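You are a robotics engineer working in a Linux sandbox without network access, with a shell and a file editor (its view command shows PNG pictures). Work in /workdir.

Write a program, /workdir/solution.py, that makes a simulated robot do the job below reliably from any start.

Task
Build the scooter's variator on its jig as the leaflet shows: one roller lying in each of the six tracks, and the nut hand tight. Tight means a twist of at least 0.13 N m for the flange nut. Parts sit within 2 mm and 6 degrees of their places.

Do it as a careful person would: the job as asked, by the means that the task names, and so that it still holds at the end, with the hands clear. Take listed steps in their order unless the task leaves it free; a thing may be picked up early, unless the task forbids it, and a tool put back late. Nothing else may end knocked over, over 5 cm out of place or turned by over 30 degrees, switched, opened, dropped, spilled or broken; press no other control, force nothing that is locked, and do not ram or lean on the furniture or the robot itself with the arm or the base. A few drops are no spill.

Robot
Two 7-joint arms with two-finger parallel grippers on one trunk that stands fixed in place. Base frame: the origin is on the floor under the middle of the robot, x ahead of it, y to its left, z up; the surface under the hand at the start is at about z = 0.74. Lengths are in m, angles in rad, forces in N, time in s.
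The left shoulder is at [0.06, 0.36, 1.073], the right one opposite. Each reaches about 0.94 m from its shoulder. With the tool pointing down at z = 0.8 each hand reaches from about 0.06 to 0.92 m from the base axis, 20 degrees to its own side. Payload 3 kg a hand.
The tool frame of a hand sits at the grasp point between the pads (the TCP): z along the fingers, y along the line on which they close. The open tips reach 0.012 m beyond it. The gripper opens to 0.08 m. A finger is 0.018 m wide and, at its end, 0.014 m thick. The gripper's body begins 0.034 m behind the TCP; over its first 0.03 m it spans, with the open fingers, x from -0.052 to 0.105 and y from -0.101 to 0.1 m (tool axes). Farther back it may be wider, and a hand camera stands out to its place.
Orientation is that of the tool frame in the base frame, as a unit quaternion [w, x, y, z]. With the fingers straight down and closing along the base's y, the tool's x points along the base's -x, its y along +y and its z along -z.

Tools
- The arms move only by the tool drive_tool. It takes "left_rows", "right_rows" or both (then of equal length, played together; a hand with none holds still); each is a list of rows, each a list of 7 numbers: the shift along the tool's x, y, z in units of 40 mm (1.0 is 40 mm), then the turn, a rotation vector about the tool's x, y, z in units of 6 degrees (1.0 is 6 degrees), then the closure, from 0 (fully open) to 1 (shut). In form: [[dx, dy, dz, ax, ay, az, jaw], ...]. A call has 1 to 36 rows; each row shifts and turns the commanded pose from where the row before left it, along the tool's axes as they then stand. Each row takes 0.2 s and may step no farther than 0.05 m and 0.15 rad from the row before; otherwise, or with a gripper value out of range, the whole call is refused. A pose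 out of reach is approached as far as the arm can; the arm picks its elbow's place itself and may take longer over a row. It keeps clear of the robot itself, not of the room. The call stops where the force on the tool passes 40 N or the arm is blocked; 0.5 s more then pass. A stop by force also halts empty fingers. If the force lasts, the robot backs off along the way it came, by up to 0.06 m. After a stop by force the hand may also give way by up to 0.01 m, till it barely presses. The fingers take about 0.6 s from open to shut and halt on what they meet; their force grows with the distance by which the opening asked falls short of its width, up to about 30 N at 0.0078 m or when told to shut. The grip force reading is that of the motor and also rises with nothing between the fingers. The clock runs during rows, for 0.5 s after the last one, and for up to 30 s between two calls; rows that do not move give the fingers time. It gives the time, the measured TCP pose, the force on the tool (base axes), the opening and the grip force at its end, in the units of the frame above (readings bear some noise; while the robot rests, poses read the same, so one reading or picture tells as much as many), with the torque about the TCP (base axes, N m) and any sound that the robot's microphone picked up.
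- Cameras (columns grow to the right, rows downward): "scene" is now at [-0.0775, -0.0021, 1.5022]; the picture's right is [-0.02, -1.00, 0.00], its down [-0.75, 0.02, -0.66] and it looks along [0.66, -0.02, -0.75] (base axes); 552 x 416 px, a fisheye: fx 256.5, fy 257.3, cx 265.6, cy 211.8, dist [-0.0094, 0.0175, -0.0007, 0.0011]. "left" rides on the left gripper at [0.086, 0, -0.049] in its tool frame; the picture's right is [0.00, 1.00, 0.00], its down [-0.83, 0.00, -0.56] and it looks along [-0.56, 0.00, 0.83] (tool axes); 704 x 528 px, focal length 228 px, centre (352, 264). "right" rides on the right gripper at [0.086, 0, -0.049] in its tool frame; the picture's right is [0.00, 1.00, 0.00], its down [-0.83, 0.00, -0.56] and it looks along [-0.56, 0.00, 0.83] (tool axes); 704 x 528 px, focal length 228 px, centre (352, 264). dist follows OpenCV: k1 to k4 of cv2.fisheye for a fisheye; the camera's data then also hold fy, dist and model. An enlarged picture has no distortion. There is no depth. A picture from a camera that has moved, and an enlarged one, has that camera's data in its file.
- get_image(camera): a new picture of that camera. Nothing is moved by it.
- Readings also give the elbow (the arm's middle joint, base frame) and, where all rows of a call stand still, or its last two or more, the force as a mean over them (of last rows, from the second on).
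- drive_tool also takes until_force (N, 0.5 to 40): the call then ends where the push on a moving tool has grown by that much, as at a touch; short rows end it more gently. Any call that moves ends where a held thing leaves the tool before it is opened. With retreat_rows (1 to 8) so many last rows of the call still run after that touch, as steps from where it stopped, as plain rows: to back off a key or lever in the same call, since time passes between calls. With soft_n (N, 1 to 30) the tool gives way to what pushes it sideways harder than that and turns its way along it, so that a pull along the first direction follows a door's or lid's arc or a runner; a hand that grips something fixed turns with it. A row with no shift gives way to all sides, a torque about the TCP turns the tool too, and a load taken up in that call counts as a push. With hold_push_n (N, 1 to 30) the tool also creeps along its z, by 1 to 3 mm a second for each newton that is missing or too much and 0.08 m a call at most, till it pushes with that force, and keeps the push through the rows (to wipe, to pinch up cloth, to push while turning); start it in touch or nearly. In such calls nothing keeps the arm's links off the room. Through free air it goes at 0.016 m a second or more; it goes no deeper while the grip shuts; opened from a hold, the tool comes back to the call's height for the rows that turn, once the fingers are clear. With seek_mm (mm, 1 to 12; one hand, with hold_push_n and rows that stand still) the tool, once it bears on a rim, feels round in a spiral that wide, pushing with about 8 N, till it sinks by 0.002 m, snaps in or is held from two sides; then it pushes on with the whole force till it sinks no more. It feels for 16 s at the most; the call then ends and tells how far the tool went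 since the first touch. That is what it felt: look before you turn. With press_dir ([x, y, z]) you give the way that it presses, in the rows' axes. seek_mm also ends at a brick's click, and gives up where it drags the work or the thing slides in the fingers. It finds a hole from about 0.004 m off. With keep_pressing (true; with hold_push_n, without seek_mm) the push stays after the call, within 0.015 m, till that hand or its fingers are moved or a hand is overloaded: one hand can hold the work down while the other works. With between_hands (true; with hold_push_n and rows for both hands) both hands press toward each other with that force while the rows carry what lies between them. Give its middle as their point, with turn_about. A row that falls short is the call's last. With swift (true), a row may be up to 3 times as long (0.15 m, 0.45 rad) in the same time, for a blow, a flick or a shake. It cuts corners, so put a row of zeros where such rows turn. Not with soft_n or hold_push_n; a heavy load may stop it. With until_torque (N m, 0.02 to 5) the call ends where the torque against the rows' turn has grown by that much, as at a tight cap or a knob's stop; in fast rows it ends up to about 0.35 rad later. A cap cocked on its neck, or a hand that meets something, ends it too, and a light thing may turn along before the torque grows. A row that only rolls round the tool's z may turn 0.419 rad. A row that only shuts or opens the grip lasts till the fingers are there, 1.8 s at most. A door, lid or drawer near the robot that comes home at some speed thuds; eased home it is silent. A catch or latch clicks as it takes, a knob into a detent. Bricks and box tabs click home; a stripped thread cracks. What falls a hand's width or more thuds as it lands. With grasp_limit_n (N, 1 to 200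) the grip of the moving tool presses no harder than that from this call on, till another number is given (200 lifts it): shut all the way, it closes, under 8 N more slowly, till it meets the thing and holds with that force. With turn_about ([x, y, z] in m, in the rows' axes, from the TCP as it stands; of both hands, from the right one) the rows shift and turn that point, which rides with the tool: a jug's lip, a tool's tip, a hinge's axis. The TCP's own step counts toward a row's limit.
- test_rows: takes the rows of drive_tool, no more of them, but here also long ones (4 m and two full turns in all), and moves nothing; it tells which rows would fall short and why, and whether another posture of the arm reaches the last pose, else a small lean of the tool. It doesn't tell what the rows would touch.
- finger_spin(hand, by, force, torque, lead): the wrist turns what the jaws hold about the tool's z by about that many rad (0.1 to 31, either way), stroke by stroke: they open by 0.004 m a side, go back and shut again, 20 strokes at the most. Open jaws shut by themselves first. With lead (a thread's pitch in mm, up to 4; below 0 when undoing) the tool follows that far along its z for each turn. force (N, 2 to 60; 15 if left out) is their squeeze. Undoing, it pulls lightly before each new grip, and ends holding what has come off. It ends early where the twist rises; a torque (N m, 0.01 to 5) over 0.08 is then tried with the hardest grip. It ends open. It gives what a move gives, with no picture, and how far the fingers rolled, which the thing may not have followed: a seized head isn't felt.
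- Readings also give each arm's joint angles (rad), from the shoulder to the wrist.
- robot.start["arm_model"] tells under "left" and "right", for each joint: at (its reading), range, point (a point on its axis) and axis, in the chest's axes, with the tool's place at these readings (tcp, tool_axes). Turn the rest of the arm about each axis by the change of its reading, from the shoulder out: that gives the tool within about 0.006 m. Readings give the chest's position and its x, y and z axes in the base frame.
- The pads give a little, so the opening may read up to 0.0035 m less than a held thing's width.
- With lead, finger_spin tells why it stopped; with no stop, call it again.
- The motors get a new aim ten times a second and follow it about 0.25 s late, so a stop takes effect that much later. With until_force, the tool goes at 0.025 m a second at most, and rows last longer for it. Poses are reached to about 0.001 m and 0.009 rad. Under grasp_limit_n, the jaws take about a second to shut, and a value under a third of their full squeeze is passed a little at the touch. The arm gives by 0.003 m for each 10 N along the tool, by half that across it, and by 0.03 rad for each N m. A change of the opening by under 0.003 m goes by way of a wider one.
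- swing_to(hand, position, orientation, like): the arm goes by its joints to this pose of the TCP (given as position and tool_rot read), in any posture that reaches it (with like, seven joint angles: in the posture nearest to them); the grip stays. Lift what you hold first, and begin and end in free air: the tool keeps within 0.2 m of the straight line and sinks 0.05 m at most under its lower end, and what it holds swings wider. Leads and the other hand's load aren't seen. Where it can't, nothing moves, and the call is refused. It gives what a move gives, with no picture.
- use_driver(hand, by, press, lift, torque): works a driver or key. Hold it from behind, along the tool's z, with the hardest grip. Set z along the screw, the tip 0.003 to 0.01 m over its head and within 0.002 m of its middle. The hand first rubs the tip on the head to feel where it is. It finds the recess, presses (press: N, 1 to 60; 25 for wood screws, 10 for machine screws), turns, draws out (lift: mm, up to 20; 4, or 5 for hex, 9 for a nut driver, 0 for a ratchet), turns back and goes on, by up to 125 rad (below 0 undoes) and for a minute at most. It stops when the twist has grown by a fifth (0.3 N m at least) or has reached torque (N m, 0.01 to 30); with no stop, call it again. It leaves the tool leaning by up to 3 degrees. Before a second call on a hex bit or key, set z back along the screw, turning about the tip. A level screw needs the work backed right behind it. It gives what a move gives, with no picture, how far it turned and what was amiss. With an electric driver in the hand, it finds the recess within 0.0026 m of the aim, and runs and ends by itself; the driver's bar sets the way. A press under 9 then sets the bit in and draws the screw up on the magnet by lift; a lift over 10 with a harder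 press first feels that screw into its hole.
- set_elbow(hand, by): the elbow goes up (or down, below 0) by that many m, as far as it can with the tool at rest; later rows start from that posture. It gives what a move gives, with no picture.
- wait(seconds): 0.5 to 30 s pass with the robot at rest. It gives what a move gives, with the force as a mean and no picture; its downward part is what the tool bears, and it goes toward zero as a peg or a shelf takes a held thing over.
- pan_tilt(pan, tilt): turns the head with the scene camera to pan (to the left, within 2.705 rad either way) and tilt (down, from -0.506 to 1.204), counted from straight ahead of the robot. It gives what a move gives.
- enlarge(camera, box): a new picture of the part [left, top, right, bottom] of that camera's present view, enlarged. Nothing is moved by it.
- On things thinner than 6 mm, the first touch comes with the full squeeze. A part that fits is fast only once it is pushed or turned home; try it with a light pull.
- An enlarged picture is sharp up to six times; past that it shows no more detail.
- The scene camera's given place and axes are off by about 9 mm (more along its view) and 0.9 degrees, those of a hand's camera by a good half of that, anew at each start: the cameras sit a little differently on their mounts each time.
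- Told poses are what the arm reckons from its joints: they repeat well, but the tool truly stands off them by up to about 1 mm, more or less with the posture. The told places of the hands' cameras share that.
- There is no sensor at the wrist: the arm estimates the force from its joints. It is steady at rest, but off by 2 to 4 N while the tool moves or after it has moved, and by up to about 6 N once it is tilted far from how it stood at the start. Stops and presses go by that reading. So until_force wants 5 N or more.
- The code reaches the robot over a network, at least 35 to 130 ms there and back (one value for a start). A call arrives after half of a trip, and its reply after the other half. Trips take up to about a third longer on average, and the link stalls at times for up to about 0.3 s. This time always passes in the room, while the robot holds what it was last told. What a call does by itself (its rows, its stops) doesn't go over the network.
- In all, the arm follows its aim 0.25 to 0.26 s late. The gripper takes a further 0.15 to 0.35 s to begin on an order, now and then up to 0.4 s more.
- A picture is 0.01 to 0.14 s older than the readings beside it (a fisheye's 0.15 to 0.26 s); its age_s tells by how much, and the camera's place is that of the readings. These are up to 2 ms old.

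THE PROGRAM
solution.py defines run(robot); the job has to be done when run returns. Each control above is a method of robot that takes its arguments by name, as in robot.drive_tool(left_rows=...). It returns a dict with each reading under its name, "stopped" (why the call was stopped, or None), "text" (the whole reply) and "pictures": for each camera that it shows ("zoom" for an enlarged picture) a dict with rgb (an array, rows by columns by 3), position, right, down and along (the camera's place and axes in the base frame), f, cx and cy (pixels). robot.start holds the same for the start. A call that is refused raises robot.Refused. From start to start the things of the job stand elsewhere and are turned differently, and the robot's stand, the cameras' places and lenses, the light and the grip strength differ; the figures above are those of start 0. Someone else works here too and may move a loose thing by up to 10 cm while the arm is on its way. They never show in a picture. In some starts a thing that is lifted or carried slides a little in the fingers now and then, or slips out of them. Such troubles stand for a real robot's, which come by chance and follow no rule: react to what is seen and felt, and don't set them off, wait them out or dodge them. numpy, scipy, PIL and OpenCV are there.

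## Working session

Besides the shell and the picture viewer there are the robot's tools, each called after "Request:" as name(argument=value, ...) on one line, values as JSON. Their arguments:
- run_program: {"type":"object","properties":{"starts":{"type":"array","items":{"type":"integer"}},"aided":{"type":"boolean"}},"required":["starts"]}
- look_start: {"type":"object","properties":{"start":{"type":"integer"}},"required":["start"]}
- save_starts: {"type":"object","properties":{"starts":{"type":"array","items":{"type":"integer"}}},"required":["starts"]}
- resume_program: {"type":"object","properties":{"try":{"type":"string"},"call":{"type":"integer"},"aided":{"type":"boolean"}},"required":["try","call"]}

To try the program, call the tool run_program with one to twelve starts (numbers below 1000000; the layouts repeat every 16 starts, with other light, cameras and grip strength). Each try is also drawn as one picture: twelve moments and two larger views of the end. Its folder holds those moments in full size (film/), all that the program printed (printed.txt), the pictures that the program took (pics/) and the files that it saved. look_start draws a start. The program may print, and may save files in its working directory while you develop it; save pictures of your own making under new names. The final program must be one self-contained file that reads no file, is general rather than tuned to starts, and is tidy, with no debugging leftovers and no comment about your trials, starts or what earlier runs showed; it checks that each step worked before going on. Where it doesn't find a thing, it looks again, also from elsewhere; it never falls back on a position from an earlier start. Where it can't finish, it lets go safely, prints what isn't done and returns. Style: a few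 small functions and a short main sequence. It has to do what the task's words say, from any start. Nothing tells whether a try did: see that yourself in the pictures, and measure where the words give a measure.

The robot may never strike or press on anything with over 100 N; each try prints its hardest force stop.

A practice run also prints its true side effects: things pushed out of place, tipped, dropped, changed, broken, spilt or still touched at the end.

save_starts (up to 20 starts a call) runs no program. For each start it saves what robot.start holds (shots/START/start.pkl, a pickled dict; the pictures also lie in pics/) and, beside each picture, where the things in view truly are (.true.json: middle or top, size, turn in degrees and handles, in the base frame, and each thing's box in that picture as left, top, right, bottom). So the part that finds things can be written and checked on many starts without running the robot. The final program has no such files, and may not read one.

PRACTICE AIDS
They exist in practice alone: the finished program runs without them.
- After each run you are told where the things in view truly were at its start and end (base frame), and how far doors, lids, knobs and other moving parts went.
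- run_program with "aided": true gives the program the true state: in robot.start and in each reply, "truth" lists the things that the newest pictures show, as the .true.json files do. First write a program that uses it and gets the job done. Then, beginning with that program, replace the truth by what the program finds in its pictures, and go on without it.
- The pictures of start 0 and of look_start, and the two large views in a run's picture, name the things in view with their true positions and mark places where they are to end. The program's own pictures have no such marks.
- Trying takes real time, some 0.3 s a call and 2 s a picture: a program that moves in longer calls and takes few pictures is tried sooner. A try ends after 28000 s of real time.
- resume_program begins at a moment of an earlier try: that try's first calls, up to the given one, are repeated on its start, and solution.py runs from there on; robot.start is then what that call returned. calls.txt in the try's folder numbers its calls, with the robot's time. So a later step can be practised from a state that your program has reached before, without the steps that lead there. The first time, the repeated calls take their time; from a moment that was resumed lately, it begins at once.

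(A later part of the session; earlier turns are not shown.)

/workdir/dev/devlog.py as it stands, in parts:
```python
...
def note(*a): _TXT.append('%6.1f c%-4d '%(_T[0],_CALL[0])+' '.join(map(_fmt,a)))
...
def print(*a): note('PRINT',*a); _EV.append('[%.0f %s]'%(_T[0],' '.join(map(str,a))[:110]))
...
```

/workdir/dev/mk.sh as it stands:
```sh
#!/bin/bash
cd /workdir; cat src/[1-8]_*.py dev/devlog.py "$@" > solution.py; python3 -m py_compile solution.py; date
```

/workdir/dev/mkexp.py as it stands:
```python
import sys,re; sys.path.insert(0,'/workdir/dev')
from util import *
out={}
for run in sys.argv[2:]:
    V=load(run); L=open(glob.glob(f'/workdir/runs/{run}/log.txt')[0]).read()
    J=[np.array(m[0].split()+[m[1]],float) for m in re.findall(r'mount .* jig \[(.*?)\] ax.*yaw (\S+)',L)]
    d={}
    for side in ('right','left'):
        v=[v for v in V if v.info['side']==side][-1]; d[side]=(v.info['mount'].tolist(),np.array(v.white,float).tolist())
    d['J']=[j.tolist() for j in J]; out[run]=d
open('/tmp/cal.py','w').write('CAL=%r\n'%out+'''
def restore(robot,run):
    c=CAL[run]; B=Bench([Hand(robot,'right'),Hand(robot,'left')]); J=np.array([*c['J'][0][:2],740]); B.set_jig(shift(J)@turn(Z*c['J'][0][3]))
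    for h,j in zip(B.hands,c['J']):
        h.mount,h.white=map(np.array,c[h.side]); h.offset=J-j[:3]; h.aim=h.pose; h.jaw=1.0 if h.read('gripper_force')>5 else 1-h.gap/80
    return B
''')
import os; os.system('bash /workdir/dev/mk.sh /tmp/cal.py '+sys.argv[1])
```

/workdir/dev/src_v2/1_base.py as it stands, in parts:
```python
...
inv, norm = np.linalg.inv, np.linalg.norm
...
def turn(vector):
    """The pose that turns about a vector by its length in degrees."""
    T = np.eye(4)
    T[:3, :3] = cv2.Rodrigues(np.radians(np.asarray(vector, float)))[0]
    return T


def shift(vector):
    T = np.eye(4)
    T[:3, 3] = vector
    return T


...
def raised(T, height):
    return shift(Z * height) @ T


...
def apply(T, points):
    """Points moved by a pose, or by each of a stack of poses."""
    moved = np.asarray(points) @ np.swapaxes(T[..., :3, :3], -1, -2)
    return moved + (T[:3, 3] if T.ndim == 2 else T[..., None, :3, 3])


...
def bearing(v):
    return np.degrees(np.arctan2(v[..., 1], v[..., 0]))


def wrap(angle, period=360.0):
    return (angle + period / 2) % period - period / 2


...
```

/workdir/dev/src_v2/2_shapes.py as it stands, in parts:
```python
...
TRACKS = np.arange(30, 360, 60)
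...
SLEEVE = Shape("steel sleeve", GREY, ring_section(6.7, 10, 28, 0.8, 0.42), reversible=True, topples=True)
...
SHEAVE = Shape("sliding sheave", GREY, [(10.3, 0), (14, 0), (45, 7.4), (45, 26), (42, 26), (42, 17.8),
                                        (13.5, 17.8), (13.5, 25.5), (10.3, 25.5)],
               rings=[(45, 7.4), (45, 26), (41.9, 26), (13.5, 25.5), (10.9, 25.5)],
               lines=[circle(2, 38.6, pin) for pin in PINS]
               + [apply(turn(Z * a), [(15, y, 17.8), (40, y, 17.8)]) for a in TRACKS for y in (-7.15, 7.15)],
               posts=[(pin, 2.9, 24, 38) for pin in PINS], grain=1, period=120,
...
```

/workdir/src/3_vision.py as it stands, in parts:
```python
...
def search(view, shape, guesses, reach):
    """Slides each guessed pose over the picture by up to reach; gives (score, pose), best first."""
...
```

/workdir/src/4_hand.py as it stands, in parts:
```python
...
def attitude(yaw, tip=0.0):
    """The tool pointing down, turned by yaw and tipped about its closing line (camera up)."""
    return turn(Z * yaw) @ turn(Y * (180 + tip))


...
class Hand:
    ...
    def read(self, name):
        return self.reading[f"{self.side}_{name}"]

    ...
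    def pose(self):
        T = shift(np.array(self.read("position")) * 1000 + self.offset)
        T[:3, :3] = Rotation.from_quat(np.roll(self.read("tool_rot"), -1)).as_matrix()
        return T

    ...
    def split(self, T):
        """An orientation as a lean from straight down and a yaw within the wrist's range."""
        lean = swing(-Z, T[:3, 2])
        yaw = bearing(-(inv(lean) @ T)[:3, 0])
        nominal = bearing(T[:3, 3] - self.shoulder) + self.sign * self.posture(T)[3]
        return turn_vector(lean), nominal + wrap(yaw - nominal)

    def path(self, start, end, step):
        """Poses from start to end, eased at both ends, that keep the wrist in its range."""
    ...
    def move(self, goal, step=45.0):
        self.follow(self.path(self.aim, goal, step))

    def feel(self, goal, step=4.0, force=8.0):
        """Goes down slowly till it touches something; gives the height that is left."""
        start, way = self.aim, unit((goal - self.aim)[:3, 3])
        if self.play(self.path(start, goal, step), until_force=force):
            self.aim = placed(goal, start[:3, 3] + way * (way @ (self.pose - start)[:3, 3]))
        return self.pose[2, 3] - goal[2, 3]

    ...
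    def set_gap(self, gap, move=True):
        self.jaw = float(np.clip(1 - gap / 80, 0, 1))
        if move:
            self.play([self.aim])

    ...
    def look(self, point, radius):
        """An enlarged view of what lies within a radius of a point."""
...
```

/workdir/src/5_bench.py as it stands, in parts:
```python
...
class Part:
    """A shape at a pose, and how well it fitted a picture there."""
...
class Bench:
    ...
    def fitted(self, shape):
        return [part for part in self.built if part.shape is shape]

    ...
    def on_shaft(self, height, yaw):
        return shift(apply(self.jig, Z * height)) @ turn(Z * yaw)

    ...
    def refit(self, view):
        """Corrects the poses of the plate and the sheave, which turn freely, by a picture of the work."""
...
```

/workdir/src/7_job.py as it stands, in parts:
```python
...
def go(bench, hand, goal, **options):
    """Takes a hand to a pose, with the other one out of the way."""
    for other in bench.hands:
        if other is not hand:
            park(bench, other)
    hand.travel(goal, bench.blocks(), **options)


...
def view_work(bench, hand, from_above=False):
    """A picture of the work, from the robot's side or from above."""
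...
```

```bash
cd /workdir; grep -n -A28 "PICK roller" runs/028_start101/log.txt | cut -c1-220 | sed -n 60,95p; grep -n -A8 "def releases" dev/src_v2/6_plan.py; python3 -c "import mujoco" ; pip list 2>/dev/null | head -40
```

```text
--
239: 257.8 c141  PICK roller right cost 2.72 w 13 lean 15 tip 15 -> lean 0 tip 0 goal [696.4    6.75 815.82] ax[-0.47 -0.88 -0.  ] yaw -28.1 held [-8.5  0.  14. ] gz 75.8
240- 260.2 c142      r travel<pick<pick 4 [ 544.1 -369.6  810.6] err [-0.44 -0.12 -0.54] 0.3 gap 19.9 F [0.7 0.8 0.5] Mz 0.12 st 0.00 q -12 26 39 24 m29  
241- 262.1 c143      r feel<pick<pick 7 [ 545.3 -369.1  775.9] err [ 0.15 -0.17 -0.25] 0.2 gap 19.9 F [-0.5  0.7  0.6] Mz -0.04 st 0.00 q -10 29 36 21 m26  
242- 263.3 c144      r set_gap<pick<pick 1 [ 545.2 -369.1  775.9] err [ 0.05 -0.17 -0.25] 0.2 gap 12.3 F [-0.4  0.5  0.7] Mz -0.04 st 0.00 q -10 29 36 21 m26  
243- 264.7 c145      r move<pick<pick 4 [ 545.1 -369.8  796.2] err [ 0.29 -0.56  0.05] 0.2 gap 12.3 F [ 0.5  2.2 -0.7] Mz -0.01 st 0.00 q -12 27 38 22 m27  
244- 274.1 c147      r travel<carry<lay_roller 41 [700.7  -2.8 847.8] err [0.07 0.09 0.13] 0.4 gap 12.3 F [-0.9 -0.1  1.5] Mz -0.12 st 0.00 q 19 -18 54 -114 m-122  
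245- 274.1 c148    look 51 right regard [693.4    1.08 833.95] 16.40
246- 274.1 c148    fit regard 51 roller 0.45 [696.5    6.19 833.75] ax[-0.45 -0.89  0.02] yaw -26.5
247- 274.1 c148    held True [-8.28  0.51 14.24] change [-0.    0.51  0.44] [-0.69  0.03 -1.67]
248- 274.1 c149    look 52 right lay_roller [714.35  -9.96 812.  ] 52
249- 274.1 c149    fit refit 52 sliding sheave 0.76 [713.94 -10.01 789.59] ax[0. 0. 1.] yaw 61.7
250- 275.5 c150      r move<lay_roller<build_in 2 [700.6  -2.5 843.6] err [-0.3   0.31 -0.58] 0.2 gap 12.3 F [-0.8 -0.8  0.7] Mz -0.03 st 0.00 q 18 -17 53 -112 m-121  
251- 277.3 c151      r feel<lay_roller<build_in 6 [701.2  -2.3 830.2] err [0.3  0.51 0.02] 0.2 gap 12.3 F [-0.4  0.2  0.5] Mz 0.11 st 0.00 q 18 -18 52 -112 m-121  
252- 278.1 c152      r settle<lay_roller<build_in 1 [701.2  -2.4 830.4] err [0.52 0.82 0.22] 0.2 gap 12.3 F [-0.3  0.5  0.5] Mz 0.13 st 0.00 q 18 -18 52 -112 m-121  
253- 278.9 c153      r settle<lay_roller<build_in 1 [700.8  -3.1 830.4] err [0.31 0.48 0.22] 0.2 gap 12.3 F [-1.   1.   0.5] Mz 0.10 st 0.00 q 18 -18 52 -112 m-121  
254- 279.6 c154      r settle<lay_roller<build_in 1 [700.6  -3.  830.2] err [-0.    0.37  0.02] 0.2 gap 12.3 F [-0.5  0.8  0.4] Mz 0.05 st 0.00 q 18 -18 52 -112 m-121  
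255- 280.4 c155      r settle<lay_roller<build_in 1 [700.6  -3.  830.2] err [-0.12  0.15  0.02] 0.2 gap 12.3 F [-0.4  0.8  0.4] Mz 0.02 st 0.00 q 18 -18 52 -112 m-121  
256- 281.2 c156      r settle<lay_roller<build_in 1 [700.6  -3.  830.2] err [-0.23 -0.07  0.02] 0.2 gap 12.3 F [-0.5  0.9  0.2] Mz 0.06 st 0.00 q 18 -18 52 -112 m-121  
257- 282.2 c157      r set_gap<let_go<lay_roller 1 [701.2  -2.8 830. ] err [ 0.37  0.13 -0.18] 0.2 gap 16.1 F [-0.6  0.9  0. ] Mz 0.07 st 0.00 q 18 -18 52 -112 m-121  
258- 283.6 c158      r let_go<lay_roller<build_in 4 [700.8  -2.6 875. ] err [-0.03  0.33 -0.18] 0.2 gap 16.1 F [-1.4  0.5 -2. ] Mz -0.08 st 0.00 q 19 -17 55 -113 m-121  
259- 286.6 c159      r travel<view_work<check_work 10 [688.1  38.7 897.6] err [-0.14  0.53  0.18] 0.4 gap 45.1 F [ 0.   0.7 -1.3] Mz 0.01 st 0.17 q 3 -29 68 -67 m-69  
260- 286.6 c160    look 53 right view_work [714.35  -9.96 812.  ] 52
261- 286.6 c160    fit refit 53 sliding sheave 0.87 [713.92  -9.9  789.58] ax[0. 0. 1.] yaw 61.7
262- 286.6 c160    fit check_track 53 roller 0.52 [706.12  11.2  808.  ] ax[ 1.    0.03 -0.05] yaw 91.9
263- 286.6 c160    fit check_track 53 roller 0.28 [712.47   5.35 810.94] ax[-0.02  1.    0.  ] yaw -178.7
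264- 286.6 c160    fit check_track 53 roller 0.06 [711.38   6.13 812.36] ax[ 0.69  0.72 -0.01] yaw 136.1
265- 286.6 c160    fit check_track 53 roller 0.05 [705.9   16.4  812.24] ax[ 0.73 -0.68 -0.  ] yaw 46.8
266- 286.6 c160    fit check_track 53 roller 0.17 [713.2   12.26 820.19] ax[ 0.    0.01 -1.  ] yaw 91.4
267- 286.6 c160    fit check_track 53 roller 0.18 [692.53  -4.29 807.43] ax[ 0.47  0.88 -0.01] yaw 151.7
161:def releases(shape, seat):
162-    """The places (cost, pose) at which a part may be let go over its seat."""
163-    if shape is ROLLER:
164-        return [(0.6 * (up - 6), seat @ shift((out, up, 0)))
165-                for out, up in ((1, 6.2), (1, 7.2), (1, 8.2), (1, 9.7), (1, 11.5), (2, 14), (3, 18), (3.5, 24.5))]
166-    if shape is BUSH:
167-        return [(0, seat)]
168-    goal = raised(seat, RELEASES[shape] - SEATS[shape])
169-    others = spun(goal, shape.period, 15) if shape is not PLATE else []
```

```bash
cd /workdir && cat > dev/t_rel.py <<'EOF'
import re,glob,sys,numpy as np
np.set_printoptions(precision=1,suppress=True)
vec=lambda s:np.array(s.split(),float)
for f in sorted(sum([glob.glob(f'/workdir/runs/{a}*/log.txt') for a in sys.argv[1:]],[])):
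    L=open(f).read().split('\n'); cur=None
    for l in L:
        if 'PICK roller' in l:
            m=re.search(r'-> lean (\S+) tip (\S+) goal \[(.*?)\] ax\[(.*?)\] yaw (\S+) held \[(.*?)\] gz (\S+)',l)
            cur=dict(lean=m[1],tip=m[2],ax=vec(m[4]),held=vec(m[6]),gz=float(m[7]),e=[],side=l.split()[4][0])
        elif cur is None: continue
        elif 'held ' in l and 'change' in l: m=re.search(r'held (\S+) \[(.*?)\] change \[(.*?)\] \[(.*?)\]',l); cur['ch']=(m[1][0],vec(m[3]),vec(m[4]))
        elif 'feel<lay_roller' in l:
            m=re.search(r'\[(.*?)\] err \[(.*?)\]',l); cur['goal']=vec(m[1])-vec(m[2]); cur['stop']='STOP' in l; cur['left']=vec(m[2])[2]; cur['e0']=vec(m[2])@cur['ax']; cur['call']=l.split()[1]
        elif 'settle<' in l and 'goal' in cur: cur['e0']=(vec(re.search(r'\[(.*?)\] err',l)[1])-cur['goal'])@cur['ax']
        elif 'set_gap<let_go<lay_roller' in l: cur['e1']=(vec(re.search(r'\[(.*?)\] err',l)[1])-cur['goal'])@cur['ax']
        elif 'CHECK roller' in l and 'e1' in cur:
            print(f.split('/')[-2],cur['call'],cur['side'],'ok ' if 'True' in l.split('missing')[0] else 'BAD','lean',cur['lean'],'tip',cur['tip'],'held',cur['held'][[0,2]],'up %.1f'%(cur['gz']-67),'left %.1f'%cur['left'],'S'*cur['stop'],'e %.1f %.1f'%(cur['e0'],cur['e1']),'ch',*cur['ch']); cur=None
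EOF
python3 dev/t_rel.py 017 018 028
```

```text
Traceback (most recent call last):
  File "/workdir/dev/t_rel.py", line 9, in <module>
    cur=dict(lean=m[1],tip=m[2],ax=vec(m[4]),held=vec(m[6]),gz=float(m[7]),e=[],side=l.split()[4][0])
                  ~^^^
TypeError: 'NoneType' object is not subscriptable
```

```bash
cd /workdir && python3 dev/t_rel.py 028; grep -h "PICK roller\|CHECK roller\|lay_roller.*STOP" runs/018*/log.txt | cut -c1-200 | head -60
```

```text
028_start100 c111 l ok  lean 15 tip -15 held [ 9.5 11. ] up 9.3 left -0.5  e -0.2 0.1 ch T [0.  0.3 0.4] [-0.7 -0.   1. ]
028_start100 c126 l ok  lean 15 tip 15 held [-9.5 11. ] up 9.9 left -0.5  e 0.1 0.1 ch T [0.  0.1 0. ] [ 0.5 -0.  -0.3]
028_start100 c141 l ok  lean 15 tip -15 held [-7.  14.5] up 9.9 left 1.3  e 0.1 -0.1 ch T [0.  0.1 0.7] [ 0.5  0.  -0.4]
028_start100 c159 r BAD lean 30 tip -30 held [-4.5 14. ] up 14.6 left 2.0  e 0.0 0.3 ch T [-0.   0.2 -0.8] [ 0.9  0.  -1.8]
028_start101 c115 r ok  lean 0 tip -0 held [ 8.5 14. ] up 8.6 left -0.3  e 0.2 0.1 ch T [ 0.   0.2 -0.2] [-0.3 -0.   0.1]
028_start101 c134 l ok  lean 0 tip -0 held [ 8.5 14. ] up 9.0 left -0.1  e 0.3 0.2 ch T [-0.   0.   0.3] [ 0.  -0.  -0.1]
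028_start101 c151 r BAD lean 0 tip 0 held [-8.5 14. ] up 8.8 left 0.0  e 0.3 -0.1 ch T [-0.   0.5  0.4] [-0.7  0.  -1.7]
028_start102 c142 r ok  lean 0 tip -0 held [ 8.5 14. ] up 8.7 left 0.3  e -0.1 -0.1 ch T [ 0.  -0.2  0.3] [ 1.4 -0.  -1.3]
028_start102 c157 r ok  lean 15 tip 15 held [-9.5 11. ] up 9.6 left 0.5  e -0.2 -0.3 ch T [ 0.  -0.2  0.2] [0.7 0.  0.8]
028_start102 c172 r ok  lean 0 tip 0 held [ 8.5 14. ] up 8.9 left 0.3  e 0.1 0.0 ch T [ 0.  -0.1  0.3] [-0.3  0.  -0.4]
028_start102 c191 r BAD lean 15 tip 15 held [ 7.  14.5] up 12.4 left -0.1  e 0.5 0.5 ch T [ 0.  -0.3  0.4] [ 1.6  0.  -0.1]
028_start103 c113 r ok  lean 0 tip 0 held [-8.5 14. ] up 8.6 left 0.1  e 0.1 0.1 ch T [ 0.  -0.1  0.5] [ 0.3 -0.   0.2]
028_start103 c128 r ok  lean 0 tip 0 held [-8.5 14. ] up 8.8 left 0.5  e 0.2 0.3 ch T [ 0.  -0.1 -0.3] [ 0.5 -0.   0.1]
028_start103 c147 r ok  lean 0 tip -0 held [ 8.5 14. ] up 8.8 left 0.3  e 0.0 0.0 ch T [0.  0.1 0.3] [-0.4 -0.  -0. ]
028_start103 c162 r ok  lean 0 tip -0 held [-8.5 14. ] up 9.0 left -0.2  e 0.3 0.3 ch T [ 0.   0.2 -0.8] [-1.3  0.  -0.5]
028_start103 c178 l ok  lean 0 tip -0 held [-8.5 14. ] up 8.7 left -0.1  e 0.3 0.3 ch T [0.  0.3 0.8] [-0.3 -0.  -0.9]
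028_start103 c216 r BAD lean 0 tip 0 held [ 8.5 14. ] up 8.6 left 0.8  e -0.6 -0.6 ch F [0. 0. 0.] [0. 0. 0.]
028_start104 c112 r ok  lean 0 tip -0 held [ 8.5 14. ] up 8.5 left -0.3  e -0.1 -0.3 ch T [0.  0.  0.1] [-1.6 -0.1 -0.6]
028_start104 c128 r BAD lean 0 tip -0 held [-8.5 14. ] up 8.8 left 0.6  e 0.2 -0.6 ch T [0.  0.1 0.8] [-0.5  0.  -0.5]
028_start104 c200 r ok  lean 0 tip 0 held [-9. 13.] up 9.6 left -0.2  e 0.1 0.1 ch T [0.  0.1 0.3] [ 0.7 -0.   0. ]
028_start104 c215 r ok  lean 0 tip -0 held [ 8.5 14. ] up 8.9 left -0.5  e -0.2 -0.2 ch T [ 0.  -0.1 -0.4] [ 0.5 -0.1  0.3]
028_start104 c230 r ok  lean 0 tip -0 held [-8.5 14. ] up 8.7 left 0.2  e -0.3 -0.3 ch T [ 0.  -0.5  0.2] [ 2.7 -0.  -0.3]
028_start104 c247 r ok  lean 0 tip 0 held [ 8.5 14. ] up 9.1 left -0.4  e -0.2 0.4 ch T [ 0.  -0.  -0.2] [ 0.  -0.  -0.1]
028_start104 c276 r BAD lean 0 tip -0 held [-8.5 14. ] up 8.8 left 0.3  e 0.5 0.6 ch T [ 0.  -0.2  0. ] [ 0.8 -0.   0. ]
028_start106 c128 r ok  lean 0 tip 0 held [ 8.5 14. ] up 8.6 left 0.1  e 0.1 0.2 ch T [ 0.   0.  -0.5] [-0.3  0.  -0.3]
028_start106 c145 r ok  lean 15 tip 15 held [-9.5 11. ] up 9.7 left 0.3  e 0.1 0.1 ch T [0.  0.1 0. ] [-0.3 -0.  -0. ]
028_start106 c160 r ok  lean 0 tip -0 held [ 8.5 14. ] up 8.6 left 0.4  e -0.1 0.2 ch T [ 0.  -0.   0.2] [ 2.3  0.  -0.4]
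028_start106 c175 r ok  lean 15 tip 15 held [ 7.  14.5] up 12.2 left -0.5  e 0.1 0.2 ch T [0.  0.2 0.1] [-0.3  0.  -0.4]
028_start106 c205 r BAD lean 15 tip -15 held [-7.  14.5] up 12.4 left -0.2  e -0.0 0.1 ch T [ 0.  -0.   0.1] [ 0.3 -0.  -0.2]
028_start107 c116 r ok  lean 0 tip 0 held [ 8.5 14. ] up 8.5 left -0.3  e 0.2 0.2 ch T [ 0.  -0.1 -0.3] [-1.2 -0.  -0.7]
028_start107 c136 r BAD lean 0 tip 0 held [-8.5 14. ] up 8.6 left -0.4  e -0.9 -0.9 ch F [0. 0. 0.] [0. 0. 0.]
028_start111 c120 r ok  lean 0 tip -0 held [ 8.5 14. ] up 8.7 left -0.4  e -0.2 -0.2 ch T [0.  0.1 0.2] [-0.5  0.   0.3]
028_start111 c152 r ok  lean 0 tip 0 held [-8.5 14. ] up 8.8 left 0.3  e 0.1 0.1 ch T [ 0.   0.  -0.1] [ 0.8 -0.  -0.6]
028_start111 c168 r ok  lean 0 tip 0 held [ 8.5 14. ] up 8.8 left -0.5  e -0.2 -0.3 ch T [0.  0.1 0. ] [-0.2 -0.  -0.3]
028_start111 c183 r BAD lean 15 tip 15 held [ 7.  14.5] up 12.5 left -0.3  e -0.4 -0.4 ch T [0.  0.1 0.1] [-0.7  0.  -0.1]
028_start96 c111 r ok  lean 0 tip -0 held [-8.5 14. ] up 9.4 left 0.0  e 0.0 0.0 ch F [0. 0. 0.] [0. 0. 0.]
028_start96 c129 r BAD lean 0 tip -0 held [-8.5 14. ] up 8.7 left -0.3  e -0.1 -0.1 ch F [0. 0. 0.] [0. 0. 0.]
028_start97 c162 r ok  lean 0 tip 0 held [ 8.5 14. ] up 8.6 left 0.1  e 0.2 0.1 ch T [ 0.   0.1 -0.4] [-0.9  0.   0.2]
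028_start97 c179 r ok  lean 0 tip 0 held [ 8.5 14. ] up 8.8 left -0.4  e -0.2 -0.2 ch T [ 0.  -0.1  0.3] [ 0.1  0.  -0.3]
028_start97 c211 r BAD lean 15 tip 15 held [-9.5 11. ] up 9.6 left -0.1  e -0.1 -0.1 ch T [ 0.   0.4 -0.2] [ 1.2  0.  -1.1]
028_start98 c125 r ok  lean 0 tip -0 held [-9. 13.] up 9.4 left -0.3  e -0.1 -0.3 ch T [0. 0. 4.] [-1.2 -0.  -0.5]
028_start98 c140 r ok  lean 0 tip -0 held [ 8.5 14. ] up 8.7 left -0.1  e -0.1 -0.1 ch T [ 0.  -0.   0.2] [ 0.2  0.  -0.5]
028_start98 c157 r ok  lean 0 tip -0 held [ 8.5 14. ] up 8.8 left -0.6  e -0.5 -0.2 ch T [0.  0.1 0.1] [ 0.1 -0.  -0.4]
028_start98 c177 r ok  lean 0 tip -0 held [-8.5 14. ] up 9.6 left -0.4  e -0.2 0.1 ch T [0.  0.1 0.1] [ 0.7 -0.  -0.1]
028_start98 c214 r ok  lean 0 tip -0 held [-8.5 14. ] up 9.8 left -0.5  e 0.3 0.3 ch F [0. 0. 0.] [0. 0. 0.]
028_start98 c233 r ok  lean 0 tip -0 held [-8.5 14. ] up 9.5 left 0.4  e -0.1 -0.1 ch T [0.  0.1 0.6] [ 0.1 -0.  -0.4]
028_start99 c114 r ok  lean 15 tip -15 held [ 9.5 11. ] up 9.5 left 0.1  e -0.2 -0.2 ch T [ 0.  -0.2 -0.5] [-0.6 -0.  -2.2]
028_start99 c129 r ok  lean 15 tip 15 held [-9.5 11. ] up 9.7 left -0.1  e 0.1 0.2 ch T [ 0.  -0.3  1.9] [ 0.5  0.  -0.8]
028_start99 c144 r ok  lean 30 tip 30 held [ 4.5 14. ] up 12.5 left 1.6  e 0.2 0.3 ch T [ 0.  -0.1 -0.2] [-0.1 -0.  -1.7]
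028_start99 c171 r ok  lean 15 tip -15 held [ 9.5 11. ] up 9.7 left 0.4  e 0.1 0.1 ch F [0. 0. 0.] [0. 0. 0.]
028_start99 c190 r ok  lean 30 tip 30 held [ 4.5 14. ] up 12.5 left 0.6  e 0.3 0.4 ch T [ 0.  -0.  -0.1] [-0.1 -0.  -1.8]
028_start99 c225 r ok  lean 15 tip 15 held [-9.5 11. ] up 9.8 left 0.2  e -0.1 -0.1 ch T [0.  0.  0.2] [-0.4 -0.  -0.1]
 185.0 c106  PICK roller right cost 3.43 w 13 lean 2 tip -0 -> lean 0 tip 0 goal [699.18 -26.63 814.36] ax[-0.53  0.85 -0.  ] yaw -148.2 held [ 7.   0.  14.5] gz 74.4
 213.2 c119  CHECK roller True missing 5 [([-17.5, -11.7, 67.4], 1.0)] strays []
 222.6 c121  PICK roller right cost 3.74 w 13 lean 15 tip 15 -> lean 0 tip 0 goal [720.54  13.2  814.35] ax[-1.   -0.04  0.  ] yaw -87.8 held [-7.   0.  14.5] gz 74.3
 245.4 c134  CHECK roller True missing 4 [([-1.4, 21.5, 66.9], 1.0), ([-17.6, -11.6, 67.0], 1.0)] strays []
 253.4 c136  PICK roller right cost 3.93 w 13 lean 15 tip 15 -> lean 0 tip -0 goal [731.58 -25.42 814.21] ax[ 0.46  0.89 -0.  ] yaw 152.3 held [-7.   0.  14.5] gz 74.2
 277.4 c149  CHECK roller True missing 3 [([-1.9, 21.1, 67.0], 1.0), ([-17.5, -12.3, 67.3], 1.0), ([19.2, -9.2, 67.4], 1.0)] strays []
 290.9 c152  PICK roller left cost 3.95 w 13 lean 0 tip -0 -> lean 0 tip -0 goal [709.49 -32.39 814.41] ax[1.   0.06 0.  ] yaw 93.3 held [-7.   0.  14.5] gz 74.4
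 303.6 c161      l feel<lay_roller<build_in 6 [716.8 -27.9 839.7] err [ 0.94 -0.22 12.88] 0.2 gap 11.7 F [-0.9  1.4  4.4] Mz -0.06 st 0.28 STOP stopped in row 4 (left hand): the force on the tool chan
 328.0 c172  CHECK roller False missing 3 [([-2.3, 21.8, 67.3], 1.0), ([-17.9, -11.6, 67.5], 1.0), ([18.7, -8.6, 67.5], 1.0)] strays []
 340.4 c175  PICK roller left cost 3.12 w 13 lean 2 tip -0 -> lean 0 tip -0 goal [691.32  -4.71 814.5 ] ax[ 0.45  0.89 -0.  ] yaw 153.3 held [ 7.   0.  14.5] gz 74.5
 360.6 c188  CHECK roller True missing 2 [([-1.9, 21.2, 67.2], 1.0), ([-18.9, 10.2, 67.0], 1.0), ([-17.7, -12.0, 67.3], 1.0), ([19.0, -9.2, 67.4], 1.0)] strays []
 374.4 c191  PICK roller right cost 4.64 w 13 lean 15 tip 15 -> lean 0 tip -0 goal [736.94  -2.86 814.26] ax[-0.54  0.84  0.  ] yaw -147.1 held [-7.   0.  14.5] gz 74.3
 398.3 c204  CHECK roller True missing 1 [([-0.8, 20.8, 67.2], 1.0), ([-19.5, 8.7, 66.8], 1.0), ([-17.7, -12.4, 67.3], 1.0), ([19.0, -9.5, 67.4], 1.0), ([19.5, 13.3, 67.2], 1.0)] strays []
 410.4 c206  PICK roller right cost 4.11 w 13 lean 15 tip -15 -> lean 0 tip -0 goal [577.93  -0.71 748.5 ] ax[-0.5   0.87  0.  ] yaw -150.0 held [-4.5  0.  14. ] gz 8.5
 430.0 c218  CHECK roller False missing 1 [([-1.8, 21.1, 67.2], 1.0), ([-19.3, 8.9, 66.8], 1.0), ([-17.5, -12.2, 67.3], 1.0), ([19.2, -9.3, 67.3], 1.0), ([17.5, 12.0, 67.3], 1.0)] strays []
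 441.3 c221  PICK roller right cost 6.55 w 13 lean 30 tip 30 -> lean 0 tip 0 goal [722.49 -31.66 814.33] ax[-1.   -0.06  0.  ] yaw -86.8 held [ 7.   0.  14.5] gz 74.3
 467.0 c235  CHECK roller True missing 0 [([-0.7, 21.0, 66.9], 1.0), ([-19.3, 8.4, 66.8], 1.0), ([-17.1, -12.7, 67.2], 1.0), ([1.1, -21.6, 66.9], 1.0), ([19.2, -10.1, 66.9], 1.0), ([17.5, 12.1, 67.1],
 184.1 c104  PICK roller right cost 3.14 w 13 lean 0 tip -0 -> lean 0 tip -0 goal [649.86  23.4  814.32] ax[-0.53  0.85 -0.  ] yaw -148.2 held [ 7.   0.  14.5] gz 74.3
 204.8 c117  CHECK roller True missing 5 [([-17.8, -11.2, 67.6], 1.0)] strays []
 213.8 c119  PICK roller right cost 3.30 w 13 lean 15 tip 15 -> lean 0 tip -0 goal [688.14  45.86 814.56] ax[-0.53  0.85  0.  ] yaw -148.0 held [-7.   0.  14.5] gz 74.6
 236.1 c132  CHECK roller True missing 4 [([-18.3, -10.9, 67.5], 1.0), ([19.2, 9.2, 67.4], 1.0)] strays []
 245.9 c134  PICK roller right cost 3.54 w 13 lean 15 tip 15 -> lean 0 tip -0 goal [671.04  17.04 814.29] ax[-1.    0.03 -0.  ] yaw -91.9 held [ 7.   0.  14.5] gz 74.3
 268.1 c147  CHECK roller True missing 3 [([-18.2, -10.7, 67.6], 1.0), ([-1.1, -21.4, 67.4], 1.0), ([19.3, 9.3, 67.4], 1.0)] strays []
 274.5 c149  PICK roller right cost 4.20 w 13 lean 15 tip 15 -> lean 0 tip -0 goal [672.66  61.84 814.37] ax[-1.    0.03 -0.  ] yaw -92.0 held [-7.   0.  14.5] gz 74.4
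 294.7 c162  CHECK roller False missing 3 [([-17.8, -11.4, 67.2], 1.0), ([0.8, -22.1, 67.1], 1.0), ([18.9, 10.1, 67.6], 1.0)] strays [('roller', [664.4, 61.8, 811.9])]
 319.3 c171  CHECK roller False missing 3 [([-17.8, -11.6, 67.2], 1.0), ([0.8, -22.2, 66.8], 1.0), ([18.9, 10.0, 67.4], 1.0)] strays [('roller', [664.4, 61.6, 811.8])]
 343.5 c180  CHECK roller False missing 3 [([-18.0, -11.4, 67.0], 1.0), ([0.6, -22.1, 67.0], 1.0), ([18.8, 10.1, 67.4], 1.0)] strays [('roller', [664.3, 61.8, 811.8])]
 367.8 c189  CHECK roller False missing 3 [([-18.1, -11.4, 67.2], 1.0), ([0.4, -22.0, 67.1], 1.0), ([18.6, 10.2, 67.6], 1.0)] strays [('roller', [664.1, 61.8, 812.0])]
 392.1 c198  CHECK roller False missing 3 [([-17.4, -12.5, 67.1], 1.0), ([1.8, -21.9, 67.6], 1.0), ([18.7, 10.1, 67.7], 1.0)] strays [('roller', [664.2, 61.8, 812.0])]
 416.6 c207  CHECK roller False missing 3 [([-17.9, -11.3, 67.1], 1.0), ([0.7, -21.9, 67.1], 1.0), ([18.8, 10.3, 67.6], 1.0)] strays [('roller', [664.3, 62.0, 811.6])]
 440.9 c216  CHECK roller False missing 3 [([-17.9, -11.4, 67.4], 1.0), ([0.7, -22.1, 67.2], 1.0), ([18.8, 10.1, 67.9], 1.0)] strays [('roller', [664.3, 61.7, 812.3])]
 465.6 c225  CHECK roller False missing 3 [([-17.8, -11.5, 67.1], 1.0), ([0.8, -22.1, 66.9], 1.0), ([19.0, 10.0, 67.3], 1.0)] strays [('roller', [664.4, 61.6, 812.2])]
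 201.3 c103  PICK roller right cost 3.10 w 13 lean 1 tip -0 -> lean 0 tip -0 goal [ 700.47 -127.07  814.53] ax[-0.53  0.85 -0.  ] yaw -147.9 held [ 7.   0.  14.5] gz 74.5
 225.3 c116  CHECK roller True missing 5 [([-17.7, -11.6, 67.1], 1.0)] strays []
 235.1 c118  PICK roller right cost 3.50 w 13 lean 15 tip 15 -> lean 0 tip -0 goal [ 737.81 -103.24  814.19] ax[-0.53  0.85 -0.  ] yaw -147.9 held [-7.   0.  14.5] gz 74.2
 251.8 c129      r move<let_go<lay_roller 5 [ 729.8 -101.9  841.1] err [  0.35  -0.49 -31.67] 0.2 gap 15.9 F [-0.2 -0.5  2.2] Mz -0.19 st 0.00 STOP stopped in row 3 (right hand): the held thing left t
 276.4 c138  CHECK roller True missing 4 [([-19.5, -8.4, 67.2], 1.0), ([19.3, 9.2, 67.0], 1.0)] strays []
 286.8 c140  PICK roller right cost 3.20 w 13 lean 1 tip -0 -> lean 0 tip 0 goal [ 719.25 -131.73  814.36] ax[-1.   0.1 -0. ] yaw -95.5 held [ 7.   0.  14.5] gz 74.3
 307.2 c153  CHECK roller True missing 3 [([-18.8, -9.2, 67.0], 1.0), ([-1.0, -20.8, 67.2], 1.0), ([19.6, 9.1, 67.1], 1.0)] strays []
 315.8 c155  PICK roller right cost 3.43 w 13 lean 15 tip 15 -> lean 0 tip 0 goal [723.78 -87.5  814.25] ax[-1.    0.08 -0.  ] yaw -94.6 held [-7.   0.  14.5] gz 74.2
 330.7 c164      r feel<lay_roller<build_in 7 [717.4 -91.2 839. ] err [ 0.56 -0.09 12.07] 0.2 gap 12.0 F [ 0.1 -2.3  1.2] Mz 0.08 st 0.00 STOP stopped in row 4 (right hand): the force on the tool chan
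 351.2 c175  CHECK roller False missing 3 [([-19.0, -9.1, 67.2], 1.0), ([-1.3, -20.7, 67.4], 1.0), ([19.6, 8.9, 67.1], 1.0)] strays []
 358.8 c177  PICK roller right cost 3.13 w 13 lean 0 tip -0 -> lean 0 tip -0 goal [723.86 -87.56 814.29] ax[-1.    0.09 -0.  ] yaw -94.9 held [-7.   0.  14.5] gz 74.3
 378.3 c190  CHECK roller True missing 2 [([2.5, 21.4, 67.4], 1.0), ([-18.9, -9.2, 67.1], 1.0), ([-1.2, -20.8, 67.4], 1.0), ([19.6, 8.8, 67.4], 1.0)] strays []
 410.2 c197  PICK roller right cost 4.91 w 16 lean 28 tip 28 -> lean 30 tip 30 goal [590.66   4.04 748.5 ] ax[0. 1. 0.] yaw 90.0 held [-2.33  0.    8.75] gz 8.5
 432.7 c208  PICK roller right cost 3.09 w 13 lean 2 tip -0 -> lean 0 tip -0 goal [ 730.14 -127.59  814.4 ] ax[0.57 0.82 0.  ] yaw 145.1 held [-7.   0.  14.5] gz 74.4
 454.8 c221  CHECK roller False missing 2 [([0.7, 21.3, 67.2], 1.0), ([-18.4, -10.9, 67.0], 1.0), ([0.2, -21.1, 67.2], 1.0), ([21.0, 11.3, 67.2], 1.0)] strays [('roller', [737.3, -121.7, 810.7])]
 479.5 c230  CHECK roller False missing 2 [([0.8, 21.1, 67.3], 1.0), ([-18.4, -11.1, 67.0], 1.0), ([0.3, -21.4, 67.4], 1.0), ([18.8, 9.8, 67.4], 1.0)] strays [('roller', [737.4, -121.9, 810.9])]
 504.1 c239  CHECK roller False missing 2 [([0.8, 21.3, 67.1], 1.0), ([-18.3, -10.9, 67.0], 1.0), ([0.3, -21.2, 67.1], 1.0), ([18.8, 10.0, 67.2], 1.0)] strays [('roller', [737.4, -121.7, 810.7])]
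 529.1 c248  CHECK roller False missing 2 [([0.8, 21.3, 67.1], 1.0), ([-18.3, -10.9, 66.8], 1.0), ([0.3, -21.2, 67.0], 1.0), ([18.8, 10.0, 67.1], 1.0)] strays [('roller', [737.4, -121.7, 810.6])]
 554.1 c257  CHECK roller False missing 2 [([0.9, 21.1, 67.4], 1.0), ([-18.2, -11.0, 67.1], 1.0), ([0.4, -21.3, 67.3], 1.0), ([18.8, 9.9, 67.4], 1.0)] strays [('roller', [737.5, -121.9, 810.9])]
 579.3 c266  CHECK roller False missing 2 [([0.7, 21.2, 67.3], 1.0), ([-18.4, -10.9, 67.2], 1.0), ([0.2, -21.3, 67.2], 1.0), ([21.0, 11.3, 67.5], 1.0)] strays [('roller', [737.3, -121.8, 810.8])]
 604.6 c275  CHECK roller False missing 2 [([0.5, 21.2, 67.3], 1.0), ([-18.5, -11.0, 67.1], 1.0), ([0.1, -21.3, 67.2], 1.0), ([18.6, 9.9, 67.2], 1.0)] strays [('roller', [737.2, -121.8, 810.8])]
 629.7 c284  CHECK roller False missing 2 [([0.7, 21.0, 67.1], 1.0), ([-18.4, -11.2, 66.8], 1.0), ([0.2, -21.5, 67.0], 1.0), ([18.7, 9.7, 67.1], 1.0)] strays [('roller', [737.3, -122.0, 810.7])]
 202.1 c104  PICK roller right cost 4.20 w 13 lean 2 tip -0 -> lean 0 tip 0 goal [749.83 -28.02 814.37] ax[-0.53  0.85  0.  ] yaw -148.3 held [ 7.   0.  14.5] gz 74.4
 225.3 c117  CHECK roller False missing 6 [] strays [('roller', [747.6, -23.1, 812.7])]
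 245.7 c124  CHECK roller False missing 6 [] strays [('roller', [747.6, -23.1, 812.7])]
 266.7 c131  CHECK roller True missing 5 [([-19.8, -10.5, 67.6], 1.0)] strays []
 279.4 c134  PICK roller right cost 4.36 w 13 lean 2 tip -0 -> lean 0 tip 0 goal [742.73  -5.57 814.74] ax[0.49 0.87 0.  ] yaw 150.9 held [ 7.   0.  14.5] gz 74.8
 293.5 c143      r feel<lay_roller<build_in 7 [752.2  -2.7 833. ] err [0.34 0.07 5.15] 0.3 gap 12.0 F [-0.3  0.3  2.1] Mz 0.18 st 0.56 STOP stopped in row 7 (right hand): the force on the tool changed
```

```bash
cd /workdir && export OMP_NUM_THREADS=1 && grep -n "CHECK sliding\|CHECK roller" runs/028_start101/log.txt | cut -c1-160 | head -4; cat dev/x5.py | head -40; cat > dev/x6.py <<'EOF'
def body(robot):
    B=restore(robot,'028_start101'); h=B.hands[0]
    B.built=[Part(SLEEVE,B.on_shaft(49,0)),Part(SHEAVE,B.on_shaft(49.2,62))]
    h.set_gap(45,move=False); view_work(B,h,True)
    out=[]
    for tau in (0,15,28):
        for xo in (17.5,19,20.5,21.5,22.5):
            S=B.fitted(SHEAVE)[0].pose
            F=min((S@turn(Z*a) for a in TRACKS),key=lambda T:abs(wrap(bearing(T[:3,0])-20)))
            # xo: radius of the centre of the outer corner circle
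            def tool(z0): return F@shift((xo,0,z0))@attitude(0,-tau)@shift((4.5,0,-7.5))
            if tool(0)[:3,2]@F[:3,0]<-0.01:
                def tool(z0): return F@shift((xo,0,z0))@attitude(0,tau)@shift((4.5,0,-7.5))
            h.set_gap(12.5,move=False)
            go(B,h,tool(62)); h.move(tool(48),10)
            B.refit(h.look(apply(B.jig,Z*72),52))
            S=B.fitted(SHEAVE)[0].pose
            F=min((S@turn(Z*a) for a in TRACKS),key=lambda T:abs(wrap(bearing(T[:3,0])-20)))
            h.move(tool(46),10); h.feel(tool(19),2,6)
            c=apply(inv(F)@h.pose,(-4.5,0,7.5)); out.append('t%d x%.1f: %s F%.0f'%(tau,xo,c.round(1),h.read('wrist_force')[2])); note(out[-1],h.gap)
            h.move(raised(h.aim,30),10)
    h.set_gap(0,move=False)
    for tip in (0,15,30,45,-15,-30):
        T=shift(apply(B.jig,(-130,0,0)))@attitude(0,tip)
        go(B,h,raised(T,50)); h.move(raised(T,22),10); h.feel(raised(T,5),2,6); out.append('tip%d z%.1f F%.0f'%(tip,h.pose[2,3]-740,h.read('wrist_force')[2])); h.move(raised(h.aim,30),10)
    _EV.extend(o+' |' for o in out)
EOF
python3 dev/mkexp.py dev/x6.py 028_start101; python3 - <<'EOF'
import sys; sys.path.insert(0,'/workdir/dev')
from util import *
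print(attitude(0,15))
EOF
```

```text
164: 169.4 c103  CHECK sliding sheave True missing 0 [([-0.3, -0.2, 62.4], 1.0)] strays []
197: 209.1 c122  CHECK roller True missing 5 [([-18.8, -10.5, 68.1], 1.0)] strays []
232: 246.2 c138  CHECK roller True missing 4 [([-0.6, 21.5, 67.3], 1.0), ([-18.9, -10.6, 67.9], 1.0)] strays []
278: 286.6 c160  CHECK roller False missing 4 [([-1.7, 21.4, 67.7], 1.0), ([-18.9, -10.6, 67.9], 1.0)] strays [('roller', [694.1, -0.1, 812.6])]
def tip_over(B,p,h,press,lead):
    S=B.fitted(SHEAVE)[0].pose
    points = apply(p.pose, p.shape.points); crest=points[points[:, 2] > points[:, 2].max() - 0.5].mean(axis=0)
    pin=min(apply(S,PINS),key=lambda q:norm((q-crest)[:2]))
    seat=min(B.seats(ROLLER),key=lambda T:norm(apply(T,ROLLER.middle)-p.middle))
    side=seat[:3,2]*np.sign(seat[:3,2]@(pin-crest)); d=side@(pin-crest)
    gap=d+3.9-lead; mid=((crest+pin)/2+side*((lead+d+3.9)/2-d/2))*(1,1,0)+Z*(crest[2]+12)
    tools=np.array([shift(mid)@attitude(bearing(side)+f) for f in (90,-90)]); T=tools[h.strain(tools).argmin()]
    h.set_gap(gap,move=False); go(B,h,raised(T,25)); left=h.feel(raised(T,-press),3,10); h.look(p.middle,25); F=h.read('wrist_force')[2]
    h.set_gap(5.5); g=h.gap; h.look(p.middle,25); z=h.pose[2,3]-T[2,3]; h.set_gap(11)
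    h.move(raised(h.aim,30),15); _EV.append('gap %.1f left %.1f F %.1f -> gap %.1f z %.1f'%(gap,left,F,g,z))

def roller_test(robot, run, S, variants):
    B=restore(robot,run); B.built=[Part(SHEAVE,shift(S[:3])@turn(Z*S[3]))]; h=B.hands[0]
    view=h.look(apply(B.jig,Z*72),52)
    for seat in B.seats(ROLLER): B.check_track(view,seat)
    B.find_stray(view,ROLLER)
    for v in variants+[None]:
        strays=[p for p in B.loose if B.on_work(p.middle)]; S=B.fitted(SHEAVE)[0].pose
        _EV.append('\nmissing %d yaw %.0f strays %s'%(B.missing(ROLLER),bearing(S[:3,0]),['r%.1f a%.0f z%.1f tilt %.0f'%(norm((p.middle-S[:3,3])[:2]),bearing(apply(inv(S),p.middle)),(p.middle-S[:3,3])[2],90-angle_between(p.pose[:3,2]*np.sign(p.pose[2,2]),Z)) for p in strays]))
        if not strays or v is None: break
        tip_over(B,strays[0],h,*v)
        if check_work(B,h,ROLLER): _EV.append('SEATED'); break

def body(robot):
    t=robot.start['time']; V=[(2,3),(3.5,3),(3,-4)]
    if t<250: roller_test(robot,'018_start47',(765.43,-10.77,789.4,60.9),V)
    elif t<320: roller_test(robot,'018_start39',(665.78,39.19,789.4,62.0),V)
    elif t<500: roller_test(robot,'018_start40',(715.33,-109.66,789.2,59.4),V)
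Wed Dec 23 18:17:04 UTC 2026
[[-0.97  0.   -0.26  0.  ]
 [ 0.    1.    0.    0.  ]
 [ 0.26  0.   -0.97  0.  ]
 [ 0.    0.    0.    1.  ]]
```

Request:
resume_program(try="028_start101", call=103)

```text
start 101: the program ran to its end; ended at 325 s after 107 calls; force stops 0; side effects: va sheave is still touched; picture: runs/029_start101/film.png
truly, at the start (base frame, m): dark shim middle [0.576, 0.369, 0.763], turned -95.0 degrees; steel sleeve middle [0.664, 0.109, 0.754], turned -98.0 degrees; sliding sheave middle [0.566, 0.456, 0.759], turned 163.0 degrees; ramp plate middle [0.658, 0.197, 0.77], turned -95.0 degrees; bright washer middle [0.565, 0.239, 0.763], turned -95.0 degrees; roller weight middle [0.618, -0.02, 0.748], turned -26.0 degrees; roller weight middle [0.549, -0.372, 0.76], turned -48.0 degrees; roller weight middle [0.648, -0.349, 0.76], turned 177.0 degrees; roller weight middle [0.75, -0.216, 0.748], turned -153.0 degrees; roller weight middle [0.507, -0.226, 0.748], turned 8.0 degrees; roller weight middle [0.71, -0.422, 0.76], turned 6.0 degrees; guide bush middle [0.493, -0.269, 0.747], turned 57.0 degrees; guide bush middle [0.499, -0.005, 0.747], turned -47.0 degrees; guide bush middle [0.507, -0.378, 0.747], turned -116.0 degrees; flange nut middle [0.705, 0.414, 0.75], turned 176.0 degrees; roller board middle [0.64, -0.285, 0.749], turned -90.0 degrees
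truly, at the end (base frame, m): dark shim middle [0.716, -0.01, 0.788], turned 129.0 degrees; steel sleeve middle [0.715, -0.01, 0.803], turned -91.0 degrees; sliding sheave middle [0.715, -0.009, 0.809], turned 147.0 degrees; ramp plate middle [0.658, 0.197, 0.77], turned -95.0 degrees; bright washer middle [0.565, 0.239, 0.763], turned -95.0 degrees; roller weight middle [0.618, -0.02, 0.748], turned -26.0 degrees; roller weight middle [0.75, -0.216, 0.748], turned -153.0 degrees; roller weight middle [0.507, -0.226, 0.748], turned 8.0 degrees; guide bush middle [0.499, -0.005, 0.747], turned -47.0 degrees; flange nut middle [0.705, 0.414, 0.75], turned 176.0 degrees; variator jig middle [0.715, -0.01, 0.792], turned -90.0 degrees; sheave board middle [0.627, 0.264, 0.753], turned -95.0 degrees; roller board middle [0.64, -0.285, 0.749], turned -90.0 degrees; yellow wiping cloth middle [0.844, 0.291, 0.756], its own corners [[0.803, 0.328, 0.741], [0.889, 0.298, 0.741], [0.786, 0.236, 0.766], [0.737, 0.33, 0.742]], 32% lying open; variator leaflet middle [1.0, 0.003, 0.873], turned -91.0 degrees
sim 325 real 280 cpu 4 ollow(self.path(self.aim, route[0], 25) + route[1:] + (self.path(route[-1], goal, 25) if land else []))
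    ~~~~~~~~~~~^^^^^^^^^^^^^^^^^^^^^^^^^^^^^^^^^^^^^^^^^^^^^^^^^^^^^^^^^^^^^^^^^^^^^^^^^^^^^^^^^^^^^^^^^^^^^^^^^^
  File "solution.py", line 615, in follow
    raise Mishap(f"the {self.side} hand was stopped: {stop or 'out of reach'}")
<run_path>.Mishap: the right hand was stopped: out of reach
```

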